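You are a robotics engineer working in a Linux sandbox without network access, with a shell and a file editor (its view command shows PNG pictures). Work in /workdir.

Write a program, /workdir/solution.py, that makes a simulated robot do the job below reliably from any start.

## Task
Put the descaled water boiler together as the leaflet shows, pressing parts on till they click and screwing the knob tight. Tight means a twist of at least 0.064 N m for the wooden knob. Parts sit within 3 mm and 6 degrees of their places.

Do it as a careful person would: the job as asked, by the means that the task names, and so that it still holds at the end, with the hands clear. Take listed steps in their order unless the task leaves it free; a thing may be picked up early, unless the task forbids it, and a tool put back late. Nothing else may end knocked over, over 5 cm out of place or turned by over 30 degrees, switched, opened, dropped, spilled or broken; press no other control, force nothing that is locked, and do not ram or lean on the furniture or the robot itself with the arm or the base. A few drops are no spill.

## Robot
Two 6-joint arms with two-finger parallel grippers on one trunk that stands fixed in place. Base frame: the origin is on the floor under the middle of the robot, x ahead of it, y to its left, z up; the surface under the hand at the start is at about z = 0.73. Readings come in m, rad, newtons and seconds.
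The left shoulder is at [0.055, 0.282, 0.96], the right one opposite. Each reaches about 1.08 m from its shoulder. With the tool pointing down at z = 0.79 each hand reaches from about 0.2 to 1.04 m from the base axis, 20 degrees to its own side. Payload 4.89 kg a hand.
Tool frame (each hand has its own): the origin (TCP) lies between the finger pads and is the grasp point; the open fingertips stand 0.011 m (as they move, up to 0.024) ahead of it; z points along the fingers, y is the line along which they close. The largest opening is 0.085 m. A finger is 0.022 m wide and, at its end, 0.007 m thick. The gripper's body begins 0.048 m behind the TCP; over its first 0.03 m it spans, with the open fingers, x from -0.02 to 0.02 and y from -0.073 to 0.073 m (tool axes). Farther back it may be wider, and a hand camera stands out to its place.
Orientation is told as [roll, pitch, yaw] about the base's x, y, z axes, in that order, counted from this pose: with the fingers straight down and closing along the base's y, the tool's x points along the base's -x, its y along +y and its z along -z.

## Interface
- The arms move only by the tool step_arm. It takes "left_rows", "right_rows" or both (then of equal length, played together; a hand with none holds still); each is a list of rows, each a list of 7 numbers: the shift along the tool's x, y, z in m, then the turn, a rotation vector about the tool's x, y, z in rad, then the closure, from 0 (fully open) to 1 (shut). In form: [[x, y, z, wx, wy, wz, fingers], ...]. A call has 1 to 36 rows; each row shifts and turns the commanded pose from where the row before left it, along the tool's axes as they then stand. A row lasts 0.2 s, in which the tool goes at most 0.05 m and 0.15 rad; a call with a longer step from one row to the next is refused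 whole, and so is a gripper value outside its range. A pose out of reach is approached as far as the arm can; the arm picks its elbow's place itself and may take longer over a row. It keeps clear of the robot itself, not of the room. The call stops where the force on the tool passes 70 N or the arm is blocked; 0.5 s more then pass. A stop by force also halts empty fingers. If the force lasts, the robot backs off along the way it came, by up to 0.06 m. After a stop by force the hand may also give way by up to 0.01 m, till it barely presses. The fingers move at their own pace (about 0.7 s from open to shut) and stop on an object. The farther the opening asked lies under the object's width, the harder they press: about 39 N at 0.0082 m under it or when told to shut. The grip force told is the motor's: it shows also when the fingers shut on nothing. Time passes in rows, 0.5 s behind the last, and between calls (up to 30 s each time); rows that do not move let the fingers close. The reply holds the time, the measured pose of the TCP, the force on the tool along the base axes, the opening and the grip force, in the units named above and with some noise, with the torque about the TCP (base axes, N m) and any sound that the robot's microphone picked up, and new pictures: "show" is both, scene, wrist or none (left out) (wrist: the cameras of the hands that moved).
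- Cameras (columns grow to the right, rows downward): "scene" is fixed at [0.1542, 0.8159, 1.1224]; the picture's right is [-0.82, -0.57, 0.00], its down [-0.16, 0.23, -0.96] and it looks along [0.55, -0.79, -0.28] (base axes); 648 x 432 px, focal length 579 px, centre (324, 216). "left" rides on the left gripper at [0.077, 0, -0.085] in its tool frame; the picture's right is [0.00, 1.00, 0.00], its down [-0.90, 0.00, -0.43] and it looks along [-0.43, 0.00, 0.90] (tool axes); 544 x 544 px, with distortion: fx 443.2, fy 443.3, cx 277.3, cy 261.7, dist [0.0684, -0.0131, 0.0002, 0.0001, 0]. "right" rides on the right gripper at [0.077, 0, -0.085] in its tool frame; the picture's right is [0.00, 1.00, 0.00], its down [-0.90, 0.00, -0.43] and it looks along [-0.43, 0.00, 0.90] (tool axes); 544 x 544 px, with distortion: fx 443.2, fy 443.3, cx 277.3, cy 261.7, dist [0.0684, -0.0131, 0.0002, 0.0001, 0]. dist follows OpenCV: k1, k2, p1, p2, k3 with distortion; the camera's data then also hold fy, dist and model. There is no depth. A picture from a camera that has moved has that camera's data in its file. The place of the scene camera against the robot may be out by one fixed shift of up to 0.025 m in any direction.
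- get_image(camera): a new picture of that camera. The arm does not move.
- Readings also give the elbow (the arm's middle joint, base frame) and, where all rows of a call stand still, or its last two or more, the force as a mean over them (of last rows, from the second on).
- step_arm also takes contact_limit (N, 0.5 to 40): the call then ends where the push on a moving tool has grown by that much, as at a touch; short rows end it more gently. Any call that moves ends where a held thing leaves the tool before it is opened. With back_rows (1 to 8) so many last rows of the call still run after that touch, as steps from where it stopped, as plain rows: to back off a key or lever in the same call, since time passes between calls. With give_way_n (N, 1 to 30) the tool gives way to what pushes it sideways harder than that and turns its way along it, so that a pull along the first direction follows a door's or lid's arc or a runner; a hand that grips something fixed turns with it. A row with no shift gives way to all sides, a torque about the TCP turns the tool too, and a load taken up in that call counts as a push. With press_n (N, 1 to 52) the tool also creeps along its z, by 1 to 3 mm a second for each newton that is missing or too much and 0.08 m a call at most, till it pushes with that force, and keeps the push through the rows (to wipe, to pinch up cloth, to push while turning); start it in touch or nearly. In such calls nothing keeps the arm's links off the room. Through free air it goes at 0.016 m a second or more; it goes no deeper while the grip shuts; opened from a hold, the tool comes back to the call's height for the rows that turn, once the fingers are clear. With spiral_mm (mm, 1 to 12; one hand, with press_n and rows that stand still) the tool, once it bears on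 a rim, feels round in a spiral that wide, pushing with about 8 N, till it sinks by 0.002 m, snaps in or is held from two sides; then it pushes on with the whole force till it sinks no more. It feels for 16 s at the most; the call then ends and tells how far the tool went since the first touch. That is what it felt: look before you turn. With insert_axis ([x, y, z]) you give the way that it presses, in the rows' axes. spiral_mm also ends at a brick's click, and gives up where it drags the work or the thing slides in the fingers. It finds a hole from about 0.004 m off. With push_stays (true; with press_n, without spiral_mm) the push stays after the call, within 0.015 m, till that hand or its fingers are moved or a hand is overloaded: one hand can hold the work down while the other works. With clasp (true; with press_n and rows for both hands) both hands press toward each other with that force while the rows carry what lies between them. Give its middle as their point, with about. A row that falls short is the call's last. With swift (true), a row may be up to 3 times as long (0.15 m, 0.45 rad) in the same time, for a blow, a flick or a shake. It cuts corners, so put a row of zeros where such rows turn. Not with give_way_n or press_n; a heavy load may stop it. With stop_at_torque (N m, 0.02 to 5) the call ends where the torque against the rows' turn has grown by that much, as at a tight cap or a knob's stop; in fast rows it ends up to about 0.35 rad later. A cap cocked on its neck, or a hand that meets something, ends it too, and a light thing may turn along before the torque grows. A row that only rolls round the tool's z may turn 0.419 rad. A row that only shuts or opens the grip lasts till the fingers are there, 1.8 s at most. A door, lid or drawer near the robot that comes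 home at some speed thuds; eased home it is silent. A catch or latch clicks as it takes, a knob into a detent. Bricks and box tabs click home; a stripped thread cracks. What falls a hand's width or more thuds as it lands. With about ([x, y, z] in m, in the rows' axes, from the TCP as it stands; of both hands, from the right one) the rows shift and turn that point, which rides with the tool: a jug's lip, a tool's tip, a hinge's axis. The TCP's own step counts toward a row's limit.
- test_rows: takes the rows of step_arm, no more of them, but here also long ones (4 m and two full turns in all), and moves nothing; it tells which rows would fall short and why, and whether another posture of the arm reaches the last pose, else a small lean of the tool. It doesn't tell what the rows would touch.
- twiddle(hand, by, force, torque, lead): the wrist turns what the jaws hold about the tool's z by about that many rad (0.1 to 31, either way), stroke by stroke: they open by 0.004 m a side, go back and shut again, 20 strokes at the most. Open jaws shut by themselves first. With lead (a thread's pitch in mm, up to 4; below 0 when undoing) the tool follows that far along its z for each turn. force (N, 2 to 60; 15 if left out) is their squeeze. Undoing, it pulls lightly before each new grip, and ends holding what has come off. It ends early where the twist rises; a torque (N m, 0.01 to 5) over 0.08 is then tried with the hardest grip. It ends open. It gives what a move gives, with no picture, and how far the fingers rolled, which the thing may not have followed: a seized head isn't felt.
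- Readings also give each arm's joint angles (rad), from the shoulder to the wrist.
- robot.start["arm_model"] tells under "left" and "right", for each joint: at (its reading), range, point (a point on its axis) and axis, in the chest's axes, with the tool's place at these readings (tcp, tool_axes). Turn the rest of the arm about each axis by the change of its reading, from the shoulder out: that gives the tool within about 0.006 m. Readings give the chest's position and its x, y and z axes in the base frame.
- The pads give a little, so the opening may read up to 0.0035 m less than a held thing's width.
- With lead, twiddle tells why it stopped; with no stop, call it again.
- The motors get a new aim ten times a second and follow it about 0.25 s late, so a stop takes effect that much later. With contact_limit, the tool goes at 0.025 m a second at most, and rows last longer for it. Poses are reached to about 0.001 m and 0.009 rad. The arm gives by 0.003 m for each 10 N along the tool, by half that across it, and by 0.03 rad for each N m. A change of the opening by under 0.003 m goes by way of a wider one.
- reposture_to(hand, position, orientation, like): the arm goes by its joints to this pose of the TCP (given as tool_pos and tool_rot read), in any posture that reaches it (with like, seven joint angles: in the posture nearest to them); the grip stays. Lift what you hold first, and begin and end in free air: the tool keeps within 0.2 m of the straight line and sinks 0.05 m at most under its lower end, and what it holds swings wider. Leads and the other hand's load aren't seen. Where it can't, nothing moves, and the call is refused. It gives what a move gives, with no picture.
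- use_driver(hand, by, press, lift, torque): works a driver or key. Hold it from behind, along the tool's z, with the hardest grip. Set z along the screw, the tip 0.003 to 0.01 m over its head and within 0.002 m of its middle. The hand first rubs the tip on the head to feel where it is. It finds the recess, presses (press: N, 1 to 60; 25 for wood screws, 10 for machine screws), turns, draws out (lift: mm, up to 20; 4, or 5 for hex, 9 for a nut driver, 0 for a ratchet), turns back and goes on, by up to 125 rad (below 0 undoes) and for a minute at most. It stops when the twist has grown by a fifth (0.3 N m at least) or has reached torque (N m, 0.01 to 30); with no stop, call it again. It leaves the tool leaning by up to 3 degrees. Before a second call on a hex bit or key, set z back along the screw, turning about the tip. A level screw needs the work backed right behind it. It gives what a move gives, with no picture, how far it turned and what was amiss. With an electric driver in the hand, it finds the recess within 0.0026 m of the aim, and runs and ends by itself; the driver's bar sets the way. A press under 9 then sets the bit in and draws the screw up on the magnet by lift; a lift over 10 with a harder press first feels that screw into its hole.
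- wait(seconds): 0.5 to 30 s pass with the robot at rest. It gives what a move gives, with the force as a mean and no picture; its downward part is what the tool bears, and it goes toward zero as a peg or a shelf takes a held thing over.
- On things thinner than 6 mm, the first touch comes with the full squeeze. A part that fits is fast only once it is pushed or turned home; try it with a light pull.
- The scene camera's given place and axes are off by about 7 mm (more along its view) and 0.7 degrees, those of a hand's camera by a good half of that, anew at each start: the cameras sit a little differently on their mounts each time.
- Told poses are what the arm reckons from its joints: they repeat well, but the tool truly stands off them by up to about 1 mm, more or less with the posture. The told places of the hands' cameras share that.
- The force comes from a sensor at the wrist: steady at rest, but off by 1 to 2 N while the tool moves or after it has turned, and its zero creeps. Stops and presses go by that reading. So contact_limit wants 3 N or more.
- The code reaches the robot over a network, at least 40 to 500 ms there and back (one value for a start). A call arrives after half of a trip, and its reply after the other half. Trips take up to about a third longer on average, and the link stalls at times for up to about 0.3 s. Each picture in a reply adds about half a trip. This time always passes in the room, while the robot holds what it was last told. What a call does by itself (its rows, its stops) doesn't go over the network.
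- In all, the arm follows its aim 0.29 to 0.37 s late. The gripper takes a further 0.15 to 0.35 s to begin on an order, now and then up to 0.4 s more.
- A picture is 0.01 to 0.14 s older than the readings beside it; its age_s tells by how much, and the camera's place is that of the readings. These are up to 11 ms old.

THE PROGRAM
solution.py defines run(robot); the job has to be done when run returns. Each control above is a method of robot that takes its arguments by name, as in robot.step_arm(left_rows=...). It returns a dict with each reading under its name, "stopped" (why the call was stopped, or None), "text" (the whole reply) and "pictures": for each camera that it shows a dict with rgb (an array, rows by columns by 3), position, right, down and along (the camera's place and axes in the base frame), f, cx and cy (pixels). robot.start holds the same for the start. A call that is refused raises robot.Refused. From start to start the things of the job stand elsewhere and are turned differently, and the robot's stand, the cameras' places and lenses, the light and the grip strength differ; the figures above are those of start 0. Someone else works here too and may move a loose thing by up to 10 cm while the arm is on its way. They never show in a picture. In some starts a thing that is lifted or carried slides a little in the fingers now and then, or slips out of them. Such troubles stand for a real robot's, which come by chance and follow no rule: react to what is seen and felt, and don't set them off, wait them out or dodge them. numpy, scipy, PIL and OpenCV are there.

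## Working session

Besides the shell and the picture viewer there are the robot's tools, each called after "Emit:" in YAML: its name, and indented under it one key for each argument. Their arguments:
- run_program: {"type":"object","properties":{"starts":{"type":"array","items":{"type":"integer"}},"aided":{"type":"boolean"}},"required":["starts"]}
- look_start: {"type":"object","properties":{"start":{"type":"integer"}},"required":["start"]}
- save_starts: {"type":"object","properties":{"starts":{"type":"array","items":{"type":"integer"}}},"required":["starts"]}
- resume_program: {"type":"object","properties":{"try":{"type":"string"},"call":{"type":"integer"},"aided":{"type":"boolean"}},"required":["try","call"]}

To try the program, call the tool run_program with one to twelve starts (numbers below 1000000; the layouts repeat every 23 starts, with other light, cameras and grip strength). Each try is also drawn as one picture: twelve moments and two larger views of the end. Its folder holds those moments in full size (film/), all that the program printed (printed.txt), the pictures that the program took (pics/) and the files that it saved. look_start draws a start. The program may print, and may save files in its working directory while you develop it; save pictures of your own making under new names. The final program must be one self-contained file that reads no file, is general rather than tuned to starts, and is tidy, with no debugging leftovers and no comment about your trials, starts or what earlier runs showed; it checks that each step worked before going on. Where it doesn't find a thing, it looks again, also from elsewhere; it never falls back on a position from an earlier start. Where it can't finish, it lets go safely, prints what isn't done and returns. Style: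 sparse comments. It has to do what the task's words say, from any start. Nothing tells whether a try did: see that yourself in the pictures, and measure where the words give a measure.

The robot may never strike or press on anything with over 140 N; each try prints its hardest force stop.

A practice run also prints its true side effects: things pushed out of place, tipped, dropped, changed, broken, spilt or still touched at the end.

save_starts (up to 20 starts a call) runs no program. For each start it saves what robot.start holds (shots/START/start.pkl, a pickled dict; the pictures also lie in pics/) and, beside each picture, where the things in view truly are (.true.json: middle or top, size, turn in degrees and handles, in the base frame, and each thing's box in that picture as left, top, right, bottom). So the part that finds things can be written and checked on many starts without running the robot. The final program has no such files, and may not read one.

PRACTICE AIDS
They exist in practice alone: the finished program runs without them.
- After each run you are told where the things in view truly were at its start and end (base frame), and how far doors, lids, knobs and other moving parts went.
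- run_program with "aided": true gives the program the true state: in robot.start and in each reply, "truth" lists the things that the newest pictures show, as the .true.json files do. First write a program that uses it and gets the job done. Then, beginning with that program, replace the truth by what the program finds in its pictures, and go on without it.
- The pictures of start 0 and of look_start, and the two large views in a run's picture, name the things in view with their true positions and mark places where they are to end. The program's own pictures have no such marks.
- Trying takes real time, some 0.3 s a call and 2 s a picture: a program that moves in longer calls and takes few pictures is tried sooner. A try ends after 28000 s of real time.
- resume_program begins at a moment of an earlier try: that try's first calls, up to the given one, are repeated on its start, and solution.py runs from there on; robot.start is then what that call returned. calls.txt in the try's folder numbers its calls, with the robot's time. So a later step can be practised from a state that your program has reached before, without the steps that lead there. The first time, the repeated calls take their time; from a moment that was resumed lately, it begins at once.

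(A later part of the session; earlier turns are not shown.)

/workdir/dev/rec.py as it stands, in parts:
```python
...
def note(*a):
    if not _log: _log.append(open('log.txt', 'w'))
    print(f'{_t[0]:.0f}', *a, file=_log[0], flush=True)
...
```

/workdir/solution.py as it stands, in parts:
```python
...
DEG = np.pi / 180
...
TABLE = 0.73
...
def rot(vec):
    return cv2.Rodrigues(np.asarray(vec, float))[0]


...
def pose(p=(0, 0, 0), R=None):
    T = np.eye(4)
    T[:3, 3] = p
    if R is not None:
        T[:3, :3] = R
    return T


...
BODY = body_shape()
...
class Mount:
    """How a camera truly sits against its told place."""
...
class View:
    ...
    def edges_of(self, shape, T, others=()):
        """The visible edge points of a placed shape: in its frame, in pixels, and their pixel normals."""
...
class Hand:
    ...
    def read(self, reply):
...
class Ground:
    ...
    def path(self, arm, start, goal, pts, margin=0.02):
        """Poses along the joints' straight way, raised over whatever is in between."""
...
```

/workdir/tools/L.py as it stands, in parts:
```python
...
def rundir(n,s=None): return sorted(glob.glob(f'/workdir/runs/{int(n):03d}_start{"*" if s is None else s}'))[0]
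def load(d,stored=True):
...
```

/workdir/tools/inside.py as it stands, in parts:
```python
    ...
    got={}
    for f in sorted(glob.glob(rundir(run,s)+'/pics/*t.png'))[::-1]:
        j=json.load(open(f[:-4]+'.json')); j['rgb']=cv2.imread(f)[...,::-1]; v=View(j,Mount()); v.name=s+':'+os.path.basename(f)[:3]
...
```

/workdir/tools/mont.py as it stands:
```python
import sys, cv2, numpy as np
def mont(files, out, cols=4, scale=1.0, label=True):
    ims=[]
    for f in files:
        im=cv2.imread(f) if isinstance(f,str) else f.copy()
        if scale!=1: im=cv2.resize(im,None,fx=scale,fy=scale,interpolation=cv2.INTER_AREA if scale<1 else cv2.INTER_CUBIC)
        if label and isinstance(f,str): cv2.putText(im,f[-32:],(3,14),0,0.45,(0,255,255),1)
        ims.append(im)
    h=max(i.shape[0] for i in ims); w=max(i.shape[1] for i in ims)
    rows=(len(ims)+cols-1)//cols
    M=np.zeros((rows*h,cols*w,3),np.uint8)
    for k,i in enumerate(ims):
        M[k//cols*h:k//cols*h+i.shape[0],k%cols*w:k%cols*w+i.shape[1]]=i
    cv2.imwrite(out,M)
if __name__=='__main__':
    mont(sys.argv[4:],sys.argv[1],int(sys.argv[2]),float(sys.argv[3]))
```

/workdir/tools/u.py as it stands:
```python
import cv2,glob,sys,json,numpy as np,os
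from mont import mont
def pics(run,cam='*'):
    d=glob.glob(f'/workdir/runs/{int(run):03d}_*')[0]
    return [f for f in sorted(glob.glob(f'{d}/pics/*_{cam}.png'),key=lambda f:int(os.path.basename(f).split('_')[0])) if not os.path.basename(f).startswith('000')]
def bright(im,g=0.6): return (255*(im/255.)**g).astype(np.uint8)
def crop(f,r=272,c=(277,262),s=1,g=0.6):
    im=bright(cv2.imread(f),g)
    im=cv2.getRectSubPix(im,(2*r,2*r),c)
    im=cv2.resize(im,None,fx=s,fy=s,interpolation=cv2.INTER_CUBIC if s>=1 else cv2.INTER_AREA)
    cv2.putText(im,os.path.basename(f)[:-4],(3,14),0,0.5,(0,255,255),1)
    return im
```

Emit:
run_program:
  starts: [211,212,213,214,215,216,217,218,219,221,222,223]

```text
start 211: the program ran to its end; ended at 728 s after 251 calls; force stops 0; side effects: none; picture: runs/050_start211/film.png
truly, at the start (base frame, m): water boiler body middle [0.66, 0.027, 0.8], turned -92.0 degrees; scale filter middle [0.745, 0.44, 0.739], turned -108.0 degrees; steam tube middle [0.602, 0.192, 0.789], turned -83.0 degrees; water boiler handle middle [0.63, -0.175, 0.75], turned -93.0 degrees; switch cover middle [0.6, -0.283, 0.747], turned -115.0 degrees; lamp lens middle [0.705, -0.036, 0.737], turned 173.0 degrees; water boiler lid middle [0.796, 0.229, 0.756], turned -77.0 degrees; wooden knob middle [0.566, 0.334, 0.749], turned -102.0 degrees; boiler handle board middle [0.643, -0.228, 0.738], turned -93.0 degrees; boiler lid board middle [0.661, 0.289, 0.744], turned -83.0 degrees
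truly, at the end (base frame, m): water boiler body middle [0.634, 0.051, 0.8], turned -129.0 degrees; water boiler handle middle [0.573, -0.026, 0.807], turned -128.0 degrees; switch cover middle [0.569, -0.031, 0.872], turned -128.0 degrees; lamp lens middle [0.588, -0.007, 0.872], turned 20.0 degrees; water boiler lid middle [0.635, 0.052, 0.882], turned -85.0 degrees; wooden knob middle [0.635, 0.052, 0.903], turned -105.0 degrees
truly, parts that move: kettle lid turns from 0 (shut) to 82 (open) degrees: -0 at the start, -0 to -0 on the way, -0 at the end

start 212: the program ran to its end; ended at 708 s after 228 calls; force stops 0; side effects: none; picture: runs/050_start212/film.png
truly, at the start (base frame, m): water boiler body middle [0.692, -0.075, 0.8], turned 43.0 degrees; scale filter middle [0.573, 0.358, 0.737], turned -145.0 degrees; steam tube middle [0.566, 0.106, 0.789], turned -89.0 degrees; water boiler handle middle [0.645, -0.297, 0.75], turned -96.0 degrees; switch cover middle [0.63, -0.381, 0.747], turned -164.0 degrees; lamp lens middle [0.63, -0.466, 0.748], turned -79.0 degrees; water boiler lid middle [0.66, 0.144, 0.756], turned 19.0 degrees; wooden knob middle [0.526, 0.146, 0.749], turned 114.0 degrees; boiler handle board middle [0.654, -0.351, 0.738], turned -96.0 degrees; boiler lid board middle [0.635, 0.197, 0.744], turned -89.0 degrees; kettle lid middle [1.04, -0.405, 0.924], turned to -0.0 degrees (shut 0.0, open 82.0); cup middle [0.914, -0.217, 0.767], turned -86.0 degrees; saucer middle [0.913, -0.2, 0.741], turned -90.0 degrees; electric kettle middle [1.035, -0.44, 0.831], turned -98.0 degrees
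truly, at the end (base frame, m): water boiler body middle [0.607, -0.082, 0.8], turned 35.0 degrees; water boiler handle middle [0.688, -0.026, 0.807], turned 35.0 degrees; switch cover middle [0.693, -0.022, 0.872], turned -145.0 degrees; lamp lens middle [0.668, -0.039, 0.872], turned -29.0 degrees; water boiler lid middle [0.606, -0.083, 0.882], turned -21.0 degrees; wooden knob middle [0.606, -0.083, 0.903], turned 73.0 degrees
truly, parts that move: kettle lid turns from 0 (shut) to 82 (open) degrees: -0 at the start, -0 to -0 on the way, -0 at the end

start 213: the program ran to its end; ended at 831 s after 296 calls; force stops 0; side effects: none; picture: runs/050_start213/film.png
truly, at the start (base frame, m): water boiler body middle [0.731, 0.023, 0.8], turned -97.0 degrees; scale filter middle [0.816, 0.211, 0.742], turned -47.0 degrees; steam tube middle [0.68, 0.21, 0.789], turned -92.0 degrees; water boiler handle middle [0.678, -0.191, 0.75], turned -93.0 degrees; switch cover middle [0.709, -0.409, 0.738], turned -168.0 degrees; lamp lens middle [0.804, -0.334, 0.748], turned 124.0 degrees; water boiler lid middle [0.836, 0.355, 0.756], turned 176.0 degrees; wooden knob middle [0.764, 0.105, 0.741], turned 79.0 degrees; boiler lid board middle [0.753, 0.298, 0.744], turned -92.0 degrees; boiler handle board middle [0.69, -0.244, 0.738], turned -93.0 degrees
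truly, at the end (base frame, m): water boiler body middle [0.648, 0.024, 0.8], turned -106.0 degrees; water boiler handle middle [0.621, -0.071, 0.807], turned -106.0 degrees; switch cover middle [0.62, -0.076, 0.872], turned -106.0 degrees; lamp lens middle [0.628, -0.048, 0.872], turned -162.0 degrees; water boiler lid middle [0.649, 0.025, 0.882], turned 130.0 degrees; wooden knob middle [0.649, 0.025, 0.903], turned 156.0 degrees
truly, parts that move: kettle lid turns from 0 (shut) to 82 (open) degrees: -0 at the start, -0 to -0 on the way, -0 at the end

start 214: the program ran to its end; ended at 690 s after 226 calls; force stops 0; side effects: none; picture: runs/050_start214/film.png
truly, at the start (base frame, m): water boiler body middle [0.686, 0.029, 0.8], turned -76.0 degrees; scale filter middle [0.728, 0.143, 0.739], turned 94.0 degrees; steam tube middle [0.635, 0.21, 0.789], turned -90.0 degrees; water boiler handle middle [0.689, -0.188, 0.75], turned -90.0 degrees; switch cover middle [0.698, -0.308, 0.747], turned 162.0 degrees; lamp lens middle [0.849, -0.358, 0.74], turned 8.0 degrees; water boiler lid middle [0.592, 0.401, 0.756], turned 125.0 degrees; wooden knob middle [0.781, 0.246, 0.749], turned -145.0 degrees; boiler lid board middle [0.705, 0.3, 0.744], turned -90.0 degrees; boiler handle board middle [0.705, -0.24, 0.738], turned -90.0 degrees
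truly, at the end (base frame, m): water boiler body middle [0.658, 0.004, 0.8], turned -109.0 degrees; water boiler handle middle [0.626, -0.089, 0.807], turned -109.0 degrees; switch cover middle [0.624, -0.095, 0.872], turned 71.0 degrees; lamp lens middle [0.634, -0.067, 0.872], turned 79.0 degrees; water boiler lid middle [0.659, 0.005, 0.882], turned 91.0 degrees; wooden knob middle [0.659, 0.005, 0.903], turned -161.0 degrees
truly, parts that move: kettle lid turns from 0 (shut) to 82 (open) degrees: -0 at the start, -0 to -0 on the way, -0 at the end

start 215: the program ran to its end; ended at 789 s after 286 calls; force stops 0; side effects: none; picture: runs/050_start215/film.png
truly, at the start (base frame, m): water boiler body middle [0.597, -0.032, 0.8], turned -14.0 degrees; scale filter middle [0.62, 0.169, 0.742], turned 155.0 degrees; steam tube middle [0.479, 0.129, 0.789], turned -88.0 degrees; water boiler handle middle [0.564, -0.227, 0.75], turned -91.0 degrees; switch cover middle [0.419, -0.279, 0.738], turned 87.0 degrees; lamp lens middle [0.601, -0.307, 0.748], turned -56.0 degrees; water boiler lid middle [0.441, 0.301, 0.756], turned 139.0 degrees; wooden knob middle [0.7, 0.105, 0.741], turned -158.0 degrees; boiler handle board middle [0.579, -0.279, 0.738], turned -91.0 degrees; boiler lid board middle [0.545, 0.222, 0.744], turned -88.0 degrees; water boiler leaflet middle [0.927, 0.21, 0.863], turned -88.0 degrees; cup middle [0.814, -0.167, 0.767], turned -86.0 degrees; kettle lid middle [0.94, -0.356, 0.924], turned to -0.0 degrees (shut 0.0, open 82.0); saucer middle [0.813, -0.15, 0.741], turned -90.0 degrees; silver sachet middle [0.783, -0.005, 0.733]
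truly, at the end (base frame, m): water boiler body middle [0.597, -0.032, 0.8], turned -22.0 degrees; water boiler handle middle [0.689, -0.068, 0.807], turned -21.0 degrees; switch cover middle [0.694, -0.07, 0.872], turned -21.0 degrees; lamp lens middle [0.666, -0.059, 0.872], turned -79.0 degrees; water boiler lid middle [0.596, -0.031, 0.882], turned 117.0 degrees; wooden knob middle [0.596, -0.031, 0.903], turned -171.0 degrees
truly, parts that move: kettle lid turns from 0 (shut) to 82 (open) degrees: -0 at the start, -0 to -0 on the way, -0 at the end; kettle switch turns from 0 (shut) to 14 (open) degrees: 0 at the start, 0 to 0 on the way, 0 at the end
trying again: the switch cover slipped out of the fingers

start 216: the program ran to its end; ended at 680 s after 222 calls; force stops 0; side effects: none; picture: runs/050_start216/film.png
truly, at the start (base frame, m): water boiler body middle [0.617, 0.072, 0.8], turned -84.0 degrees; scale filter middle [0.593, 0.21, 0.742], turned 11.0 degrees; steam tube middle [0.476, 0.251, 0.789], turned -87.0 degrees; water boiler handle middle [0.54, -0.155, 0.75], turned -95.0 degrees; switch cover middle [0.401, -0.047, 0.743], turned -12.0 degrees; lamp lens middle [0.64, -0.146, 0.748], turned 41.0 degrees; water boiler lid middle [0.565, 0.42, 0.756], turned -91.0 degrees; wooden knob middle [0.533, 0.271, 0.749], turned 81.0 degrees; boiler lid board middle [0.541, 0.345, 0.744], turned -87.0 degrees; boiler handle board middle [0.551, -0.208, 0.738], turned -95.0 degrees; cup middle [0.814, -0.067, 0.767], turned -86.0 degrees; saucer middle [0.813, -0.05, 0.741], turned -90.0 degrees; silver sachet middle [0.787, 0.098, 0.733]; kettle lid middle [0.94, -0.256, 0.924], turned to -0.0 degrees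 (shut 0.0, open 82.0)
truly, at the end (base frame, m): water boiler body middle [0.616, 0.072, 0.8], turned -95.0 degrees; water boiler handle middle [0.608, -0.027, 0.807], turned -95.0 degrees; switch cover middle [0.607, -0.032, 0.872], turned -95.0 degrees; lamp lens middle [0.61, -0.003, 0.872], turned 81.0 degrees; water boiler lid middle [0.616, 0.073, 0.882], turned -142.0 degrees; wooden knob middle [0.616, 0.073, 0.903], turned 51.0 degrees; boiler lid board middle [0.541, 0.345, 0.744], turned -87.0 degrees
truly, parts that move: kettle lid turns from 0 (shut) to 82 (open) degrees: -0 at the start, -0 to -0 on the way, -0 at the end; kettle switch turns from 0 (shut) to 14 (open) degrees: 0 at the start, 0 to 0 on the way, 0 at the end

start 217: the program ran to its end; ended at 766 s after 259 calls; force stops 0; side effects: none; picture: runs/050_start217/film.png
truly, at the start (base frame, m): water boiler body middle [0.661, 0.088, 0.8], turned 25.0 degrees; scale filter middle [0.725, 0.305, 0.742], turned 24.0 degrees; steam tube middle [0.569, 0.28, 0.789], turned -94.0 degrees; water boiler handle middle [0.632, -0.171, 0.75], turned -81.0 degrees; switch cover middle [0.726, -0.231, 0.747], turned -85.0 degrees; lamp lens middle [0.54, -0.283, 0.748], turned -120.0 degrees; water boiler lid middle [0.604, 0.434, 0.756], turned 139.0 degrees; wooden knob middle [0.685, 0.283, 0.749], turned -129.0 degrees; boiler lid board middle [0.646, 0.364, 0.744], turned -94.0 degrees; boiler handle board middle [0.656, -0.22, 0.738], turned -81.0 degrees; cup middle [0.914, -0.067, 0.767], turned -86.0 degrees
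truly, at the end (base frame, m): water boiler body middle [0.622, 0.03, 0.8], turned 18.0 degrees; water boiler handle middle [0.716, 0.06, 0.807], turned 18.0 degrees; switch cover middle [0.722, 0.062, 0.872], turned 18.0 degrees; lamp lens middle [0.693, 0.053, 0.872], turned -102.0 degrees; water boiler lid middle [0.621, 0.029, 0.882], turned 82.0 degrees; wooden knob middle [0.621, 0.029, 0.903], turned -165.0 degrees
truly, parts that move: kettle lid turns from 0 (shut) to 82 (open) degrees: -0 at the start, -0 to -0 on the way, -0 at the end; kettle switch turns from 0 (shut) to 14 (open) degrees: 0 at the start, 0 to 0 on the way, 0 at the end
trying again: the fingers missed the body
trying again: the body has moved

start 218: the program ran to its end; ended at 862 s after 279 calls; force stops 0; side effects: none; picture: runs/050_start218/film.png
truly, at the start (base frame, m): water boiler body middle [0.736, 0.104, 0.8], turned 82.0 degrees; scale filter middle [0.793, 0.455, 0.737], turned -88.0 degrees; steam tube middle [0.576, 0.3, 0.789], turned -90.0 degrees; water boiler handle middle [0.625, -0.101, 0.75], turned -91.0 degrees; switch cover middle [0.795, -0.235, 0.739], turned 94.0 degrees; lamp lens middle [0.509, 0.045, 0.737], turned -17.0 degrees; water boiler lid middle [0.666, 0.517, 0.756], turned -96.0 degrees; wooden knob middle [0.764, 0.261, 0.749], turned 80.0 degrees; boiler handle board middle [0.64, -0.153, 0.738], turned -91.0 degrees; boiler lid board middle [0.645, 0.39, 0.744], turned -90.0 degrees
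truly, at the end (base frame, m): water boiler body middle [0.667, 0.121, 0.8], turned -138.0 degrees; water boiler handle middle [0.593, 0.055, 0.807], turned -138.0 degrees; switch cover middle [0.589, 0.051, 0.872], turned 42.0 degrees; lamp lens middle [0.611, 0.071, 0.872], turned 45.0 degrees; water boiler lid middle [0.668, 0.122, 0.882], turned -128.0 degrees; wooden knob middle [0.668, 0.122, 0.903], turned 71.0 degrees; boiler lid board middle [0.645, 0.391, 0.744], turned -90.0 degrees
truly, parts that move: kettle lid turns from 0 (shut) to 82 (open) degrees: -0 at the start, -0 to -0 on the way, -0 at the end
trying again: the fingers missed the body
trying again: the body has moved

start 219: the program ran to its end; ended at 836 s after 269 calls; force stops 0; side effects: none; picture: runs/050_start219/film.png
truly, at the start (base frame, m): water boiler body middle [0.741, -0.005, 0.8], turned -176.0 degrees; scale filter middle [0.706, 0.211, 0.742], turned -99.0 degrees; steam tube middle [0.615, 0.159, 0.789], turned -89.0 degrees; water boiler handle middle [0.704, -0.208, 0.75], turned -98.0 degrees; switch cover middle [0.819, -0.211, 0.747], turned 156.0 degrees; lamp lens middle [0.619, -0.156, 0.748], turned 172.0 degrees; water boiler lid middle [0.829, 0.217, 0.755], turned 55.0 degrees; wooden knob middle [0.659, 0.416, 0.745], turned 175.0 degrees; boiler handle board middle [0.712, -0.262, 0.738], turned -98.0 degrees; boiler lid board middle [0.684, 0.25, 0.744], turned -89.0 degrees; cup middle [0.964, -0.167, 0.767], turned -86.0 degrees; saucer middle [0.963, -0.15, 0.741], turned -90.0 degrees
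truly, at the end (base frame, m): water boiler body middle [0.721, 0.018, 0.8], turned -149.0 degrees; water boiler handle middle [0.637, -0.033, 0.807], turned -149.0 degrees; switch cover middle [0.632, -0.036, 0.872], turned 31.0 degrees; lamp lens middle [0.657, -0.021, 0.872], turned -157.0 degrees; water boiler lid middle [0.722, 0.018, 0.882], turned 25.0 degrees; wooden knob middle [0.722, 0.018, 0.903], turned 109.0 degrees
truly, parts that move: kettle lid turns from 0 (shut) to 82 (open) degrees: -0 at the start, -0 to -0 on the way, -0 at the end

start 221: the program ran to its end; ended at 1030 s after 387 calls; force stops 0; side effects: none; picture: runs/050_start221/film.png
truly, at the start (base frame, m): water boiler body middle [0.593, 0.071, 0.8], turned -86.0 degrees; scale filter middle [0.515, 0.292, 0.742], turned 179.0 degrees; steam tube middle [0.517, 0.245, 0.789], turned -94.0 degrees; water boiler handle middle [0.546, -0.148, 0.75], turned -82.0 degrees; switch cover middle [0.55, -0.256, 0.747], turned 33.0 degrees; lamp lens middle [0.693, -0.251, 0.748], turned -136.0 degrees; water boiler lid middle [0.682, 0.332, 0.756], turned 33.0 degrees; wooden knob middle [0.404, 0.326, 0.741], turned -82.0 degrees; kettle lid middle [0.94, -0.256, 0.924], turned to -0.0 degrees (shut 0.0, open 82.0); boiler handle board middle [0.568, -0.198, 0.738], turned -82.0 degrees; kettle switch middle [0.926, -0.346, 0.929], turned to 0.0 degrees (shut 0.0, open 14.0); boiler lid board middle [0.594, 0.329, 0.744], turned -94.0 degrees; cup middle [0.814, -0.067, 0.767], turned -86.0 degrees; saucer middle [0.813, -0.05, 0.741], turned -90.0 degrees; electric kettle middle [0.935, -0.29, 0.831], turned -99.0 degrees
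truly, at the end (base frame, m): water boiler body middle [0.592, 0.072, 0.8], turned -87.0 degrees; steam tube middle [0.469, -0.22, 0.789], turned -143.0 degrees; water boiler handle middle [0.546, -0.148, 0.75], turned -82.0 degrees; switch cover middle [0.55, -0.256, 0.747], turned 33.0 degrees; lamp lens middle [0.693, -0.251, 0.748], turned -136.0 degrees; water boiler lid middle [0.682, 0.332, 0.756], turned 33.0 degrees; wooden knob middle [0.404, 0.326, 0.741], turned -82.0 degrees; boiler lid board middle [0.594, 0.329, 0.744], turned -94.0 degrees
truly, parts that move: kettle lid turns from 0 (shut) to 82 (open) degrees: -0 at the start, -0 to -0 on the way, -0 at the end; kettle switch turns from 0 (shut) to 14 (open) degrees: 0 at the start, 0 to 0 on the way, 0 at the end
trying again: the steam tube slipped out of the fingers
trying again: the steam tube slipped out of the fingers
trying again: the steam tube cannot go on as it is held
trying again: the steam tube cannot go on as it is held
trying again: the steam tube does not go in
trying again: the steam tube cannot go on as it is held
trying again: the steam tube cannot go on as it is held
trying again: the steam tube slipped out of the fingers
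giving up: too many tries; not fitted: steam tube, handle, switch cover, lamp lens, lid, knob

start 222: the program ran to its end; ended at 894 s after 276 calls; force stops 0; side effects: none; picture: runs/050_start222/film.png
truly, at the start (base frame, m): water boiler body middle [0.8, -0.072, 0.8], turned 172.0 degrees; scale filter middle [0.6, 0.209, 0.742], turned -15.0 degrees; steam tube middle [0.706, 0.092, 0.789], turned -81.0 degrees; water boiler handle middle [0.756, -0.306, 0.75], turned -92.0 degrees; switch cover middle [0.86, -0.409, 0.747], turned 88.0 degrees; lamp lens middle [0.771, -0.382, 0.748], turned 36.0 degrees; water boiler lid middle [0.892, 0.291, 0.755], turned -78.0 degrees; wooden knob middle [0.878, 0.149, 0.749], turned -16.0 degrees; boiler lid board middle [0.761, 0.192, 0.744], turned -81.0 degrees; boiler handle board middle [0.77, -0.359, 0.738], turned -92.0 degrees
truly, at the end (base frame, m): water boiler body middle [0.708, -0.068, 0.8], turned -108.0 degrees; water boiler handle middle [0.678, -0.162, 0.807], turned -108.0 degrees; switch cover middle [0.676, -0.168, 0.872], turned 73.0 degrees; lamp lens middle [0.685, -0.139, 0.872], turned 122.0 degrees; water boiler lid middle [0.708, -0.067, 0.882], turned -125.0 degrees; wooden knob middle [0.708, -0.067, 0.903], turned -41.0 degrees
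truly, parts that move: kettle lid turns from 0 (shut) to 82 (open) degrees: -0 at the start, -0 to -0 on the way, -0 at the end; kettle switch turns from 0 (shut) to 14 (open) degrees: 0 at the start, 0 to 0 on the way, 0 at the end

start 223: the program ran to its end; ended at 790 s after 254 calls; force stops 0; side effects: none; picture: runs/050_start223/film.png
truly, at the start (base frame, m): water boiler body middle [0.781, -0.1, 0.8], turned -93.0 degrees; scale filter middle [0.686, 0.244, 0.742], turned -134.0 degrees; steam tube middle [0.679, 0.099, 0.789], turned -92.0 degrees; water boiler handle middle [0.772, -0.327, 0.75], turned -91.0 degrees; switch cover middle [0.899, -0.466, 0.747], turned 65.0 degrees; lamp lens middle [0.716, -0.396, 0.748], turned 101.0 degrees; water boiler lid middle [0.848, 0.13, 0.756], turned 43.0 degrees; wooden knob middle [0.64, 0.063, 0.749], turned 91.0 degrees; boiler handle board middle [0.786, -0.38, 0.738], turned -91.0 degrees; boiler lid board middle [0.752, 0.187, 0.744], turned -92.0 degrees
truly, at the end (base frame, m): water boiler body middle [0.726, -0.038, 0.8], turned -99.0 degrees; water boiler handle middle [0.71, -0.135, 0.807], turned -99.0 degrees; switch cover middle [0.709, -0.141, 0.872], turned 81.0 degrees; lamp lens middle [0.714, -0.111, 0.872], turned -163.0 degrees; water boiler lid middle [0.726, -0.036, 0.882], turned 19.0 degrees; wooden knob middle [0.726, -0.036, 0.903], turned 119.0 degrees
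truly, parts that move: kettle lid turns from 0 (shut) to 82 (open) degrees: -0 at the start, -0 to -0 on the way, -0 at the end; kettle switch turns from 0 (shut) to 14 (open) degrees: 0 at the start, 0 to 0 on the way, 0 at the end
```

```bash
cd /workdir && timeout 120 ./py tools/inside.py 50 211:0.635,0.052,-129 212:0.606,-0.083,35 213:0.649,0.025,-106 214:0.659,0.005,-109 215:0.596,-0.031,-22 216:0.616,0.073,-95 217:0.621,0.029,18 218:0.668,0.122,-138 219:0.722,0.018,-149 222:0.708,-0.067,-108 223:0.726,-0.036,-99; cat > /tmp/t9.py <<'E'
from L import *
rows=[]
for s,(x,y,a) in ((217,(0.660,0.087,25)),(218,(0.736,0.1025,82))):
    ims=[]; B=pose((x,y,TABLE),rot(Z*a*DEG))
    for f in [f for f in sorted(glob.glob(rundir(50,s)+'/pics/*t.png')) if '000_' not in f][23:27]:
        j=json.load(open(f[:-4]+'.json')); j['rgb']=cv2.imread(f)[...,::-1]; v=View(j,Mount()); im=np.ascontiguousarray(bright(cv2.imread(f),0.6))
        for p in v.edges_of(BODY,B)[1]: cv2.circle(im,tuple(map(int,p)),1,(0,255,0),-1)
        im=cv2.resize(im,(340,340)); cv2.putText(im,f'{s}:{os.path.basename(f)[:3]}',(3,14),0,0.5,(0,255,255),1); ims.append(im)
    rows.append(np.hstack(ims))
cv2.imwrite('v/a.png',np.vstack(rows))
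E
./py /tmp/t9.py; rm -f final_046.py.bak; cmp solution.py runs/050_start223/solution.py && echo "solution.py is the tested file"; grep -c "note(\|DEV\|truth\|pickle\|open(" solution.py
```

```text
211:218 scale filter 0.53 top off mm [ 0.1 -0.6  0.2] turn 0.7
211:218 steam tube 0.6 top off mm [-0.1  0.1  0. ] turn 0.1
212:144 scale filter 0.55 top off mm [ 0.2 -0.3  5.5] turn 1.1
212:154 steam tube 0.81 top off mm [ 0.1 -0.1 -0.9] turn 0.1
213:222 scale filter 0.56 top off mm [ 0.2 -0.9  0. ] turn 0.8
213:222 steam tube 0.56 top off mm [ 0.  -0.2  0.1] turn 0.1
214:189 scale filter 0.57 top off mm [-0.2  0.7  0.9] turn 1.0
214:147 steam tube 0.71 top off mm [-0.1 -1.6 -0.2] turn 1.4
215:131 scale filter 0.7 top off mm [ 0.3 -0.3  2.4] turn 0.5
215:142 steam tube 0.75 top off mm [ 0.3  0.5 -1.1] turn 0.5
216:188 scale filter 0.63 top off mm [ 0.1 -0.4  1. ] turn 0.2
216:188 steam tube 0.67 top off mm [-0.3 -0.1  0.6] turn 0.3
217:177 scale filter 0.71 top off mm [-0.2 -0.5  1.9] turn 0.5
217:177 steam tube 0.77 top off mm [-0.1  0.4  1.1] turn 0.4
218:250 scale filter 0.64 top off mm [-0.3  0.5  0.1] turn 0.4
218:250 steam tube 0.6 top off mm [-0.4  1.6 -0.1] turn 1.4
219:217 scale filter 0.58 top off mm [-0.4 -0.7 -0.3] turn 1.5
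219:217 steam tube 0.58 top off mm [-0.1  0.8 -1.3] turn 0.7
222:234 scale filter 0.63 top off mm [0.1 0.4 0.6] turn 0.5
222:234 steam tube 0.66 top off mm [-0.1 -0.   0.4] turn 0.1
223:223 scale filter 0.6 top off mm [0.2 0.6 0.6] turn 0.7
223:223 steam tube 0.69 top off mm [0.  1.3 0.6] turn 1.2
solution.py is the tested file
0
```

View /workdir/runs/050_start221/film.png

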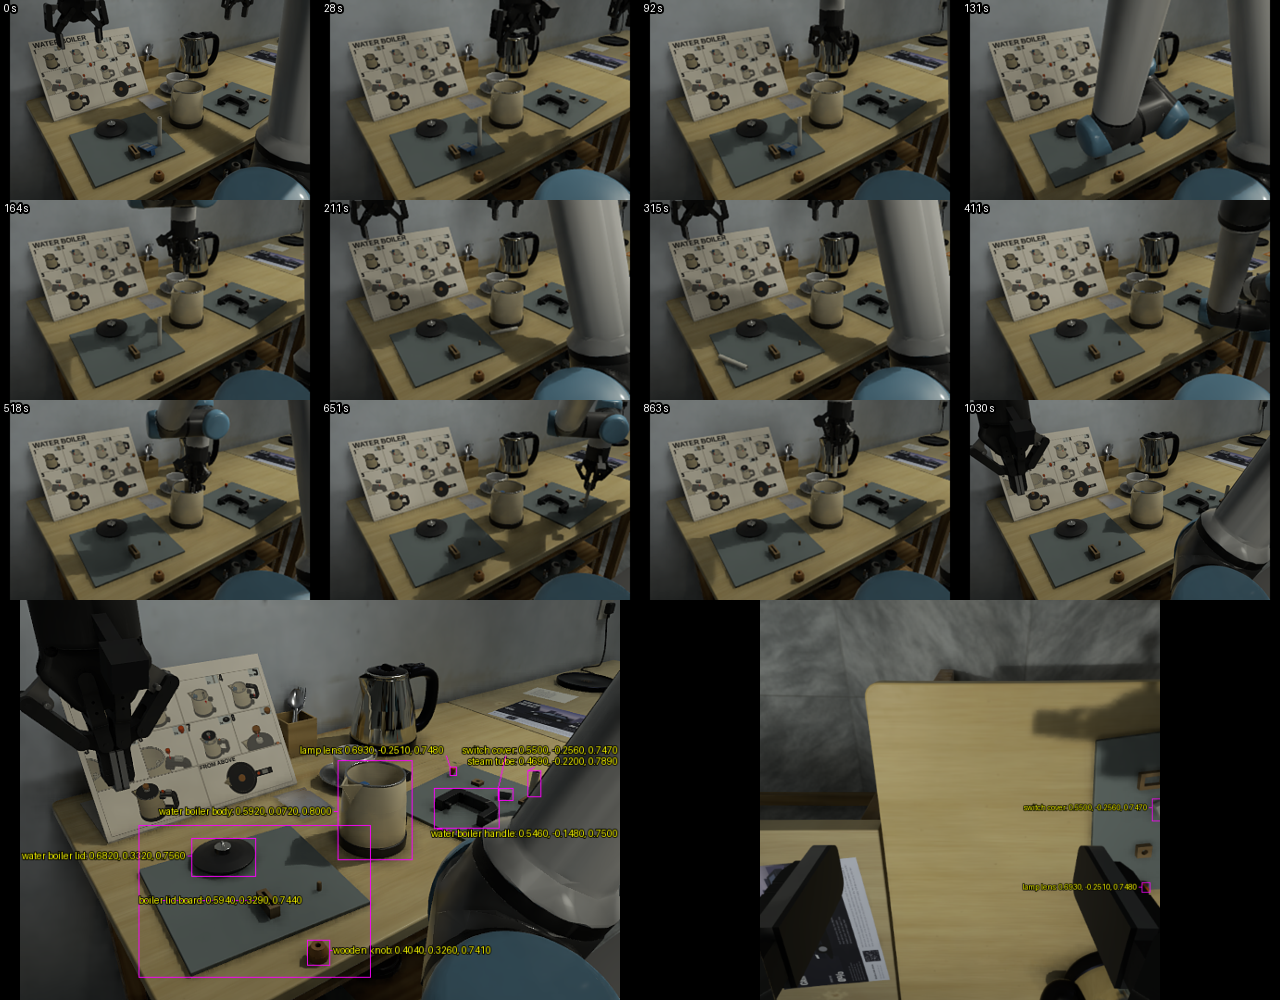

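View /workdir/v/in.png

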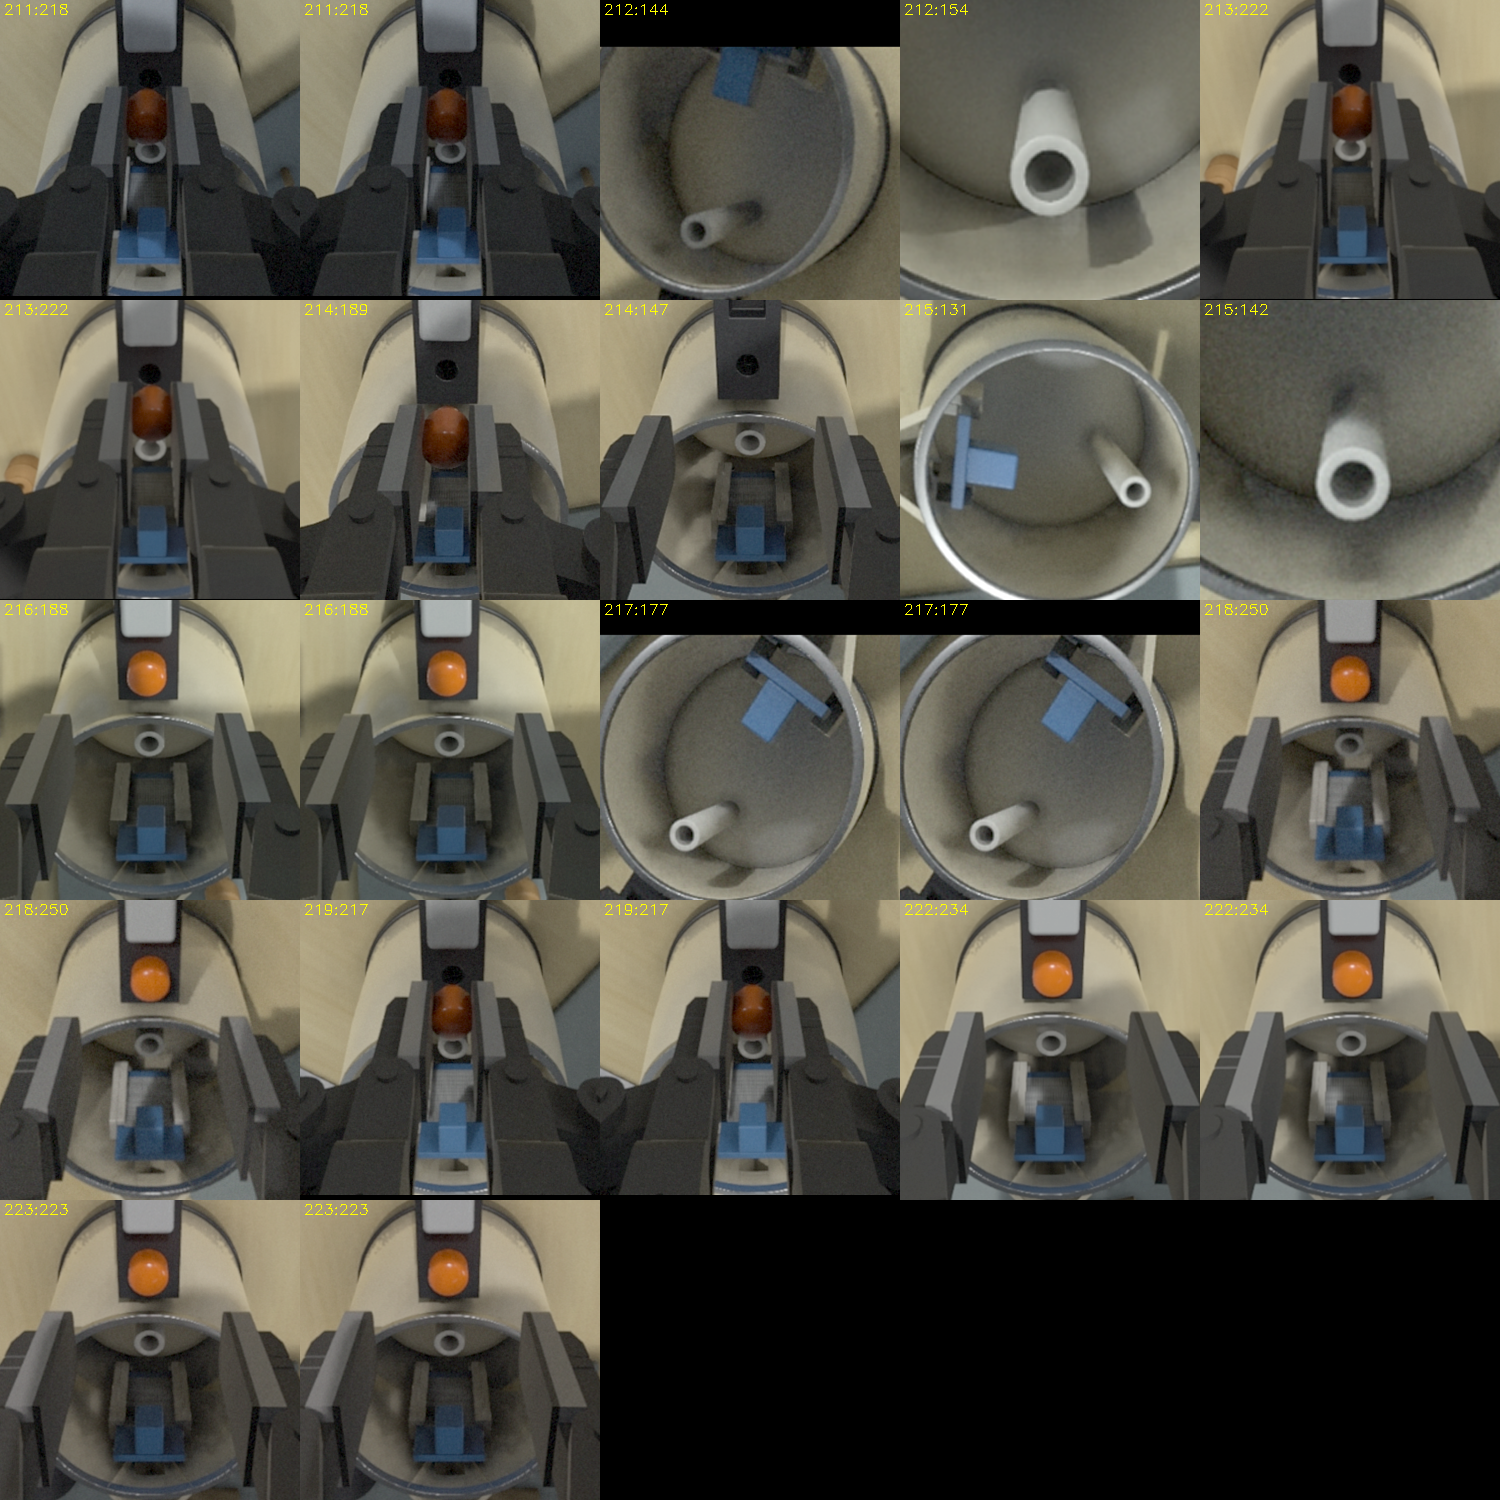

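View /workdir/v/a.png

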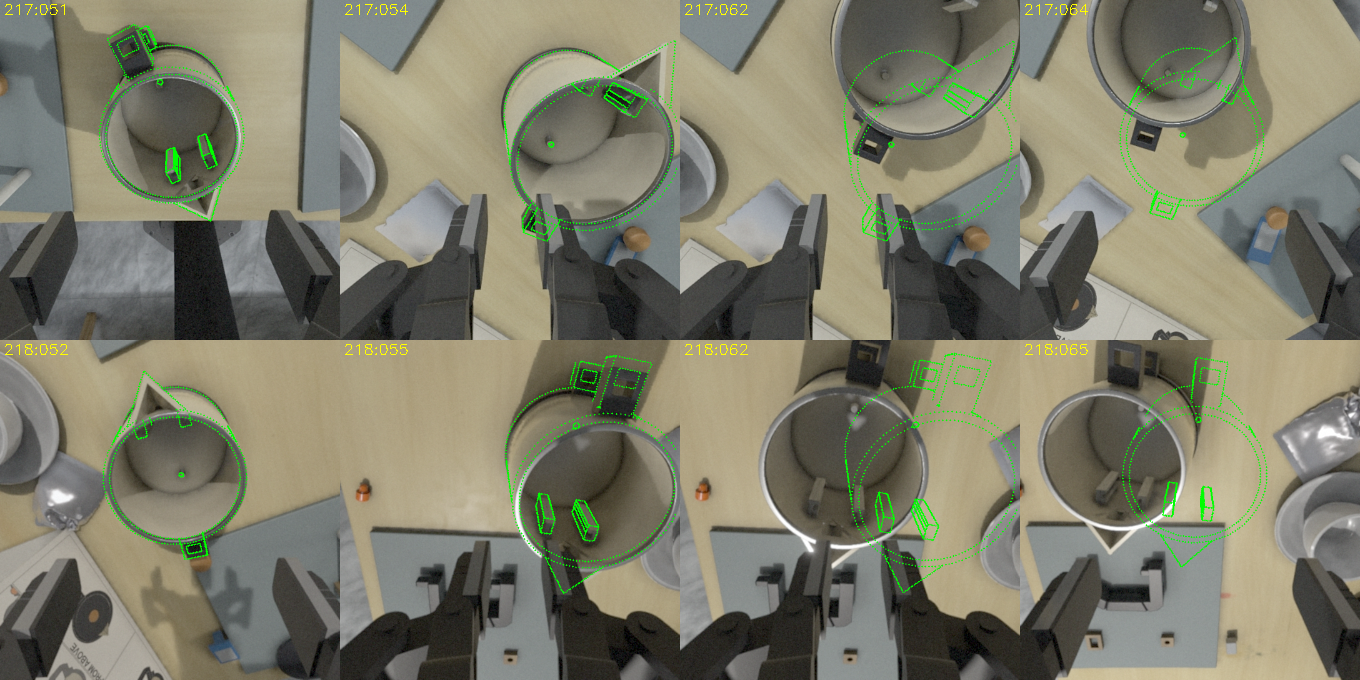

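```bash
cd /workdir && cmp solution.py runs/050_start223/solution.py && echo same_as_last_tested && python3 -c "import ast;ast.parse(open('solution.py').read());print('parses')"; grep -nE "open\(|imread|imwrite|pickle|np\.load|truth" solution.py | head
```

```text
same_as_last_tested
parses
```

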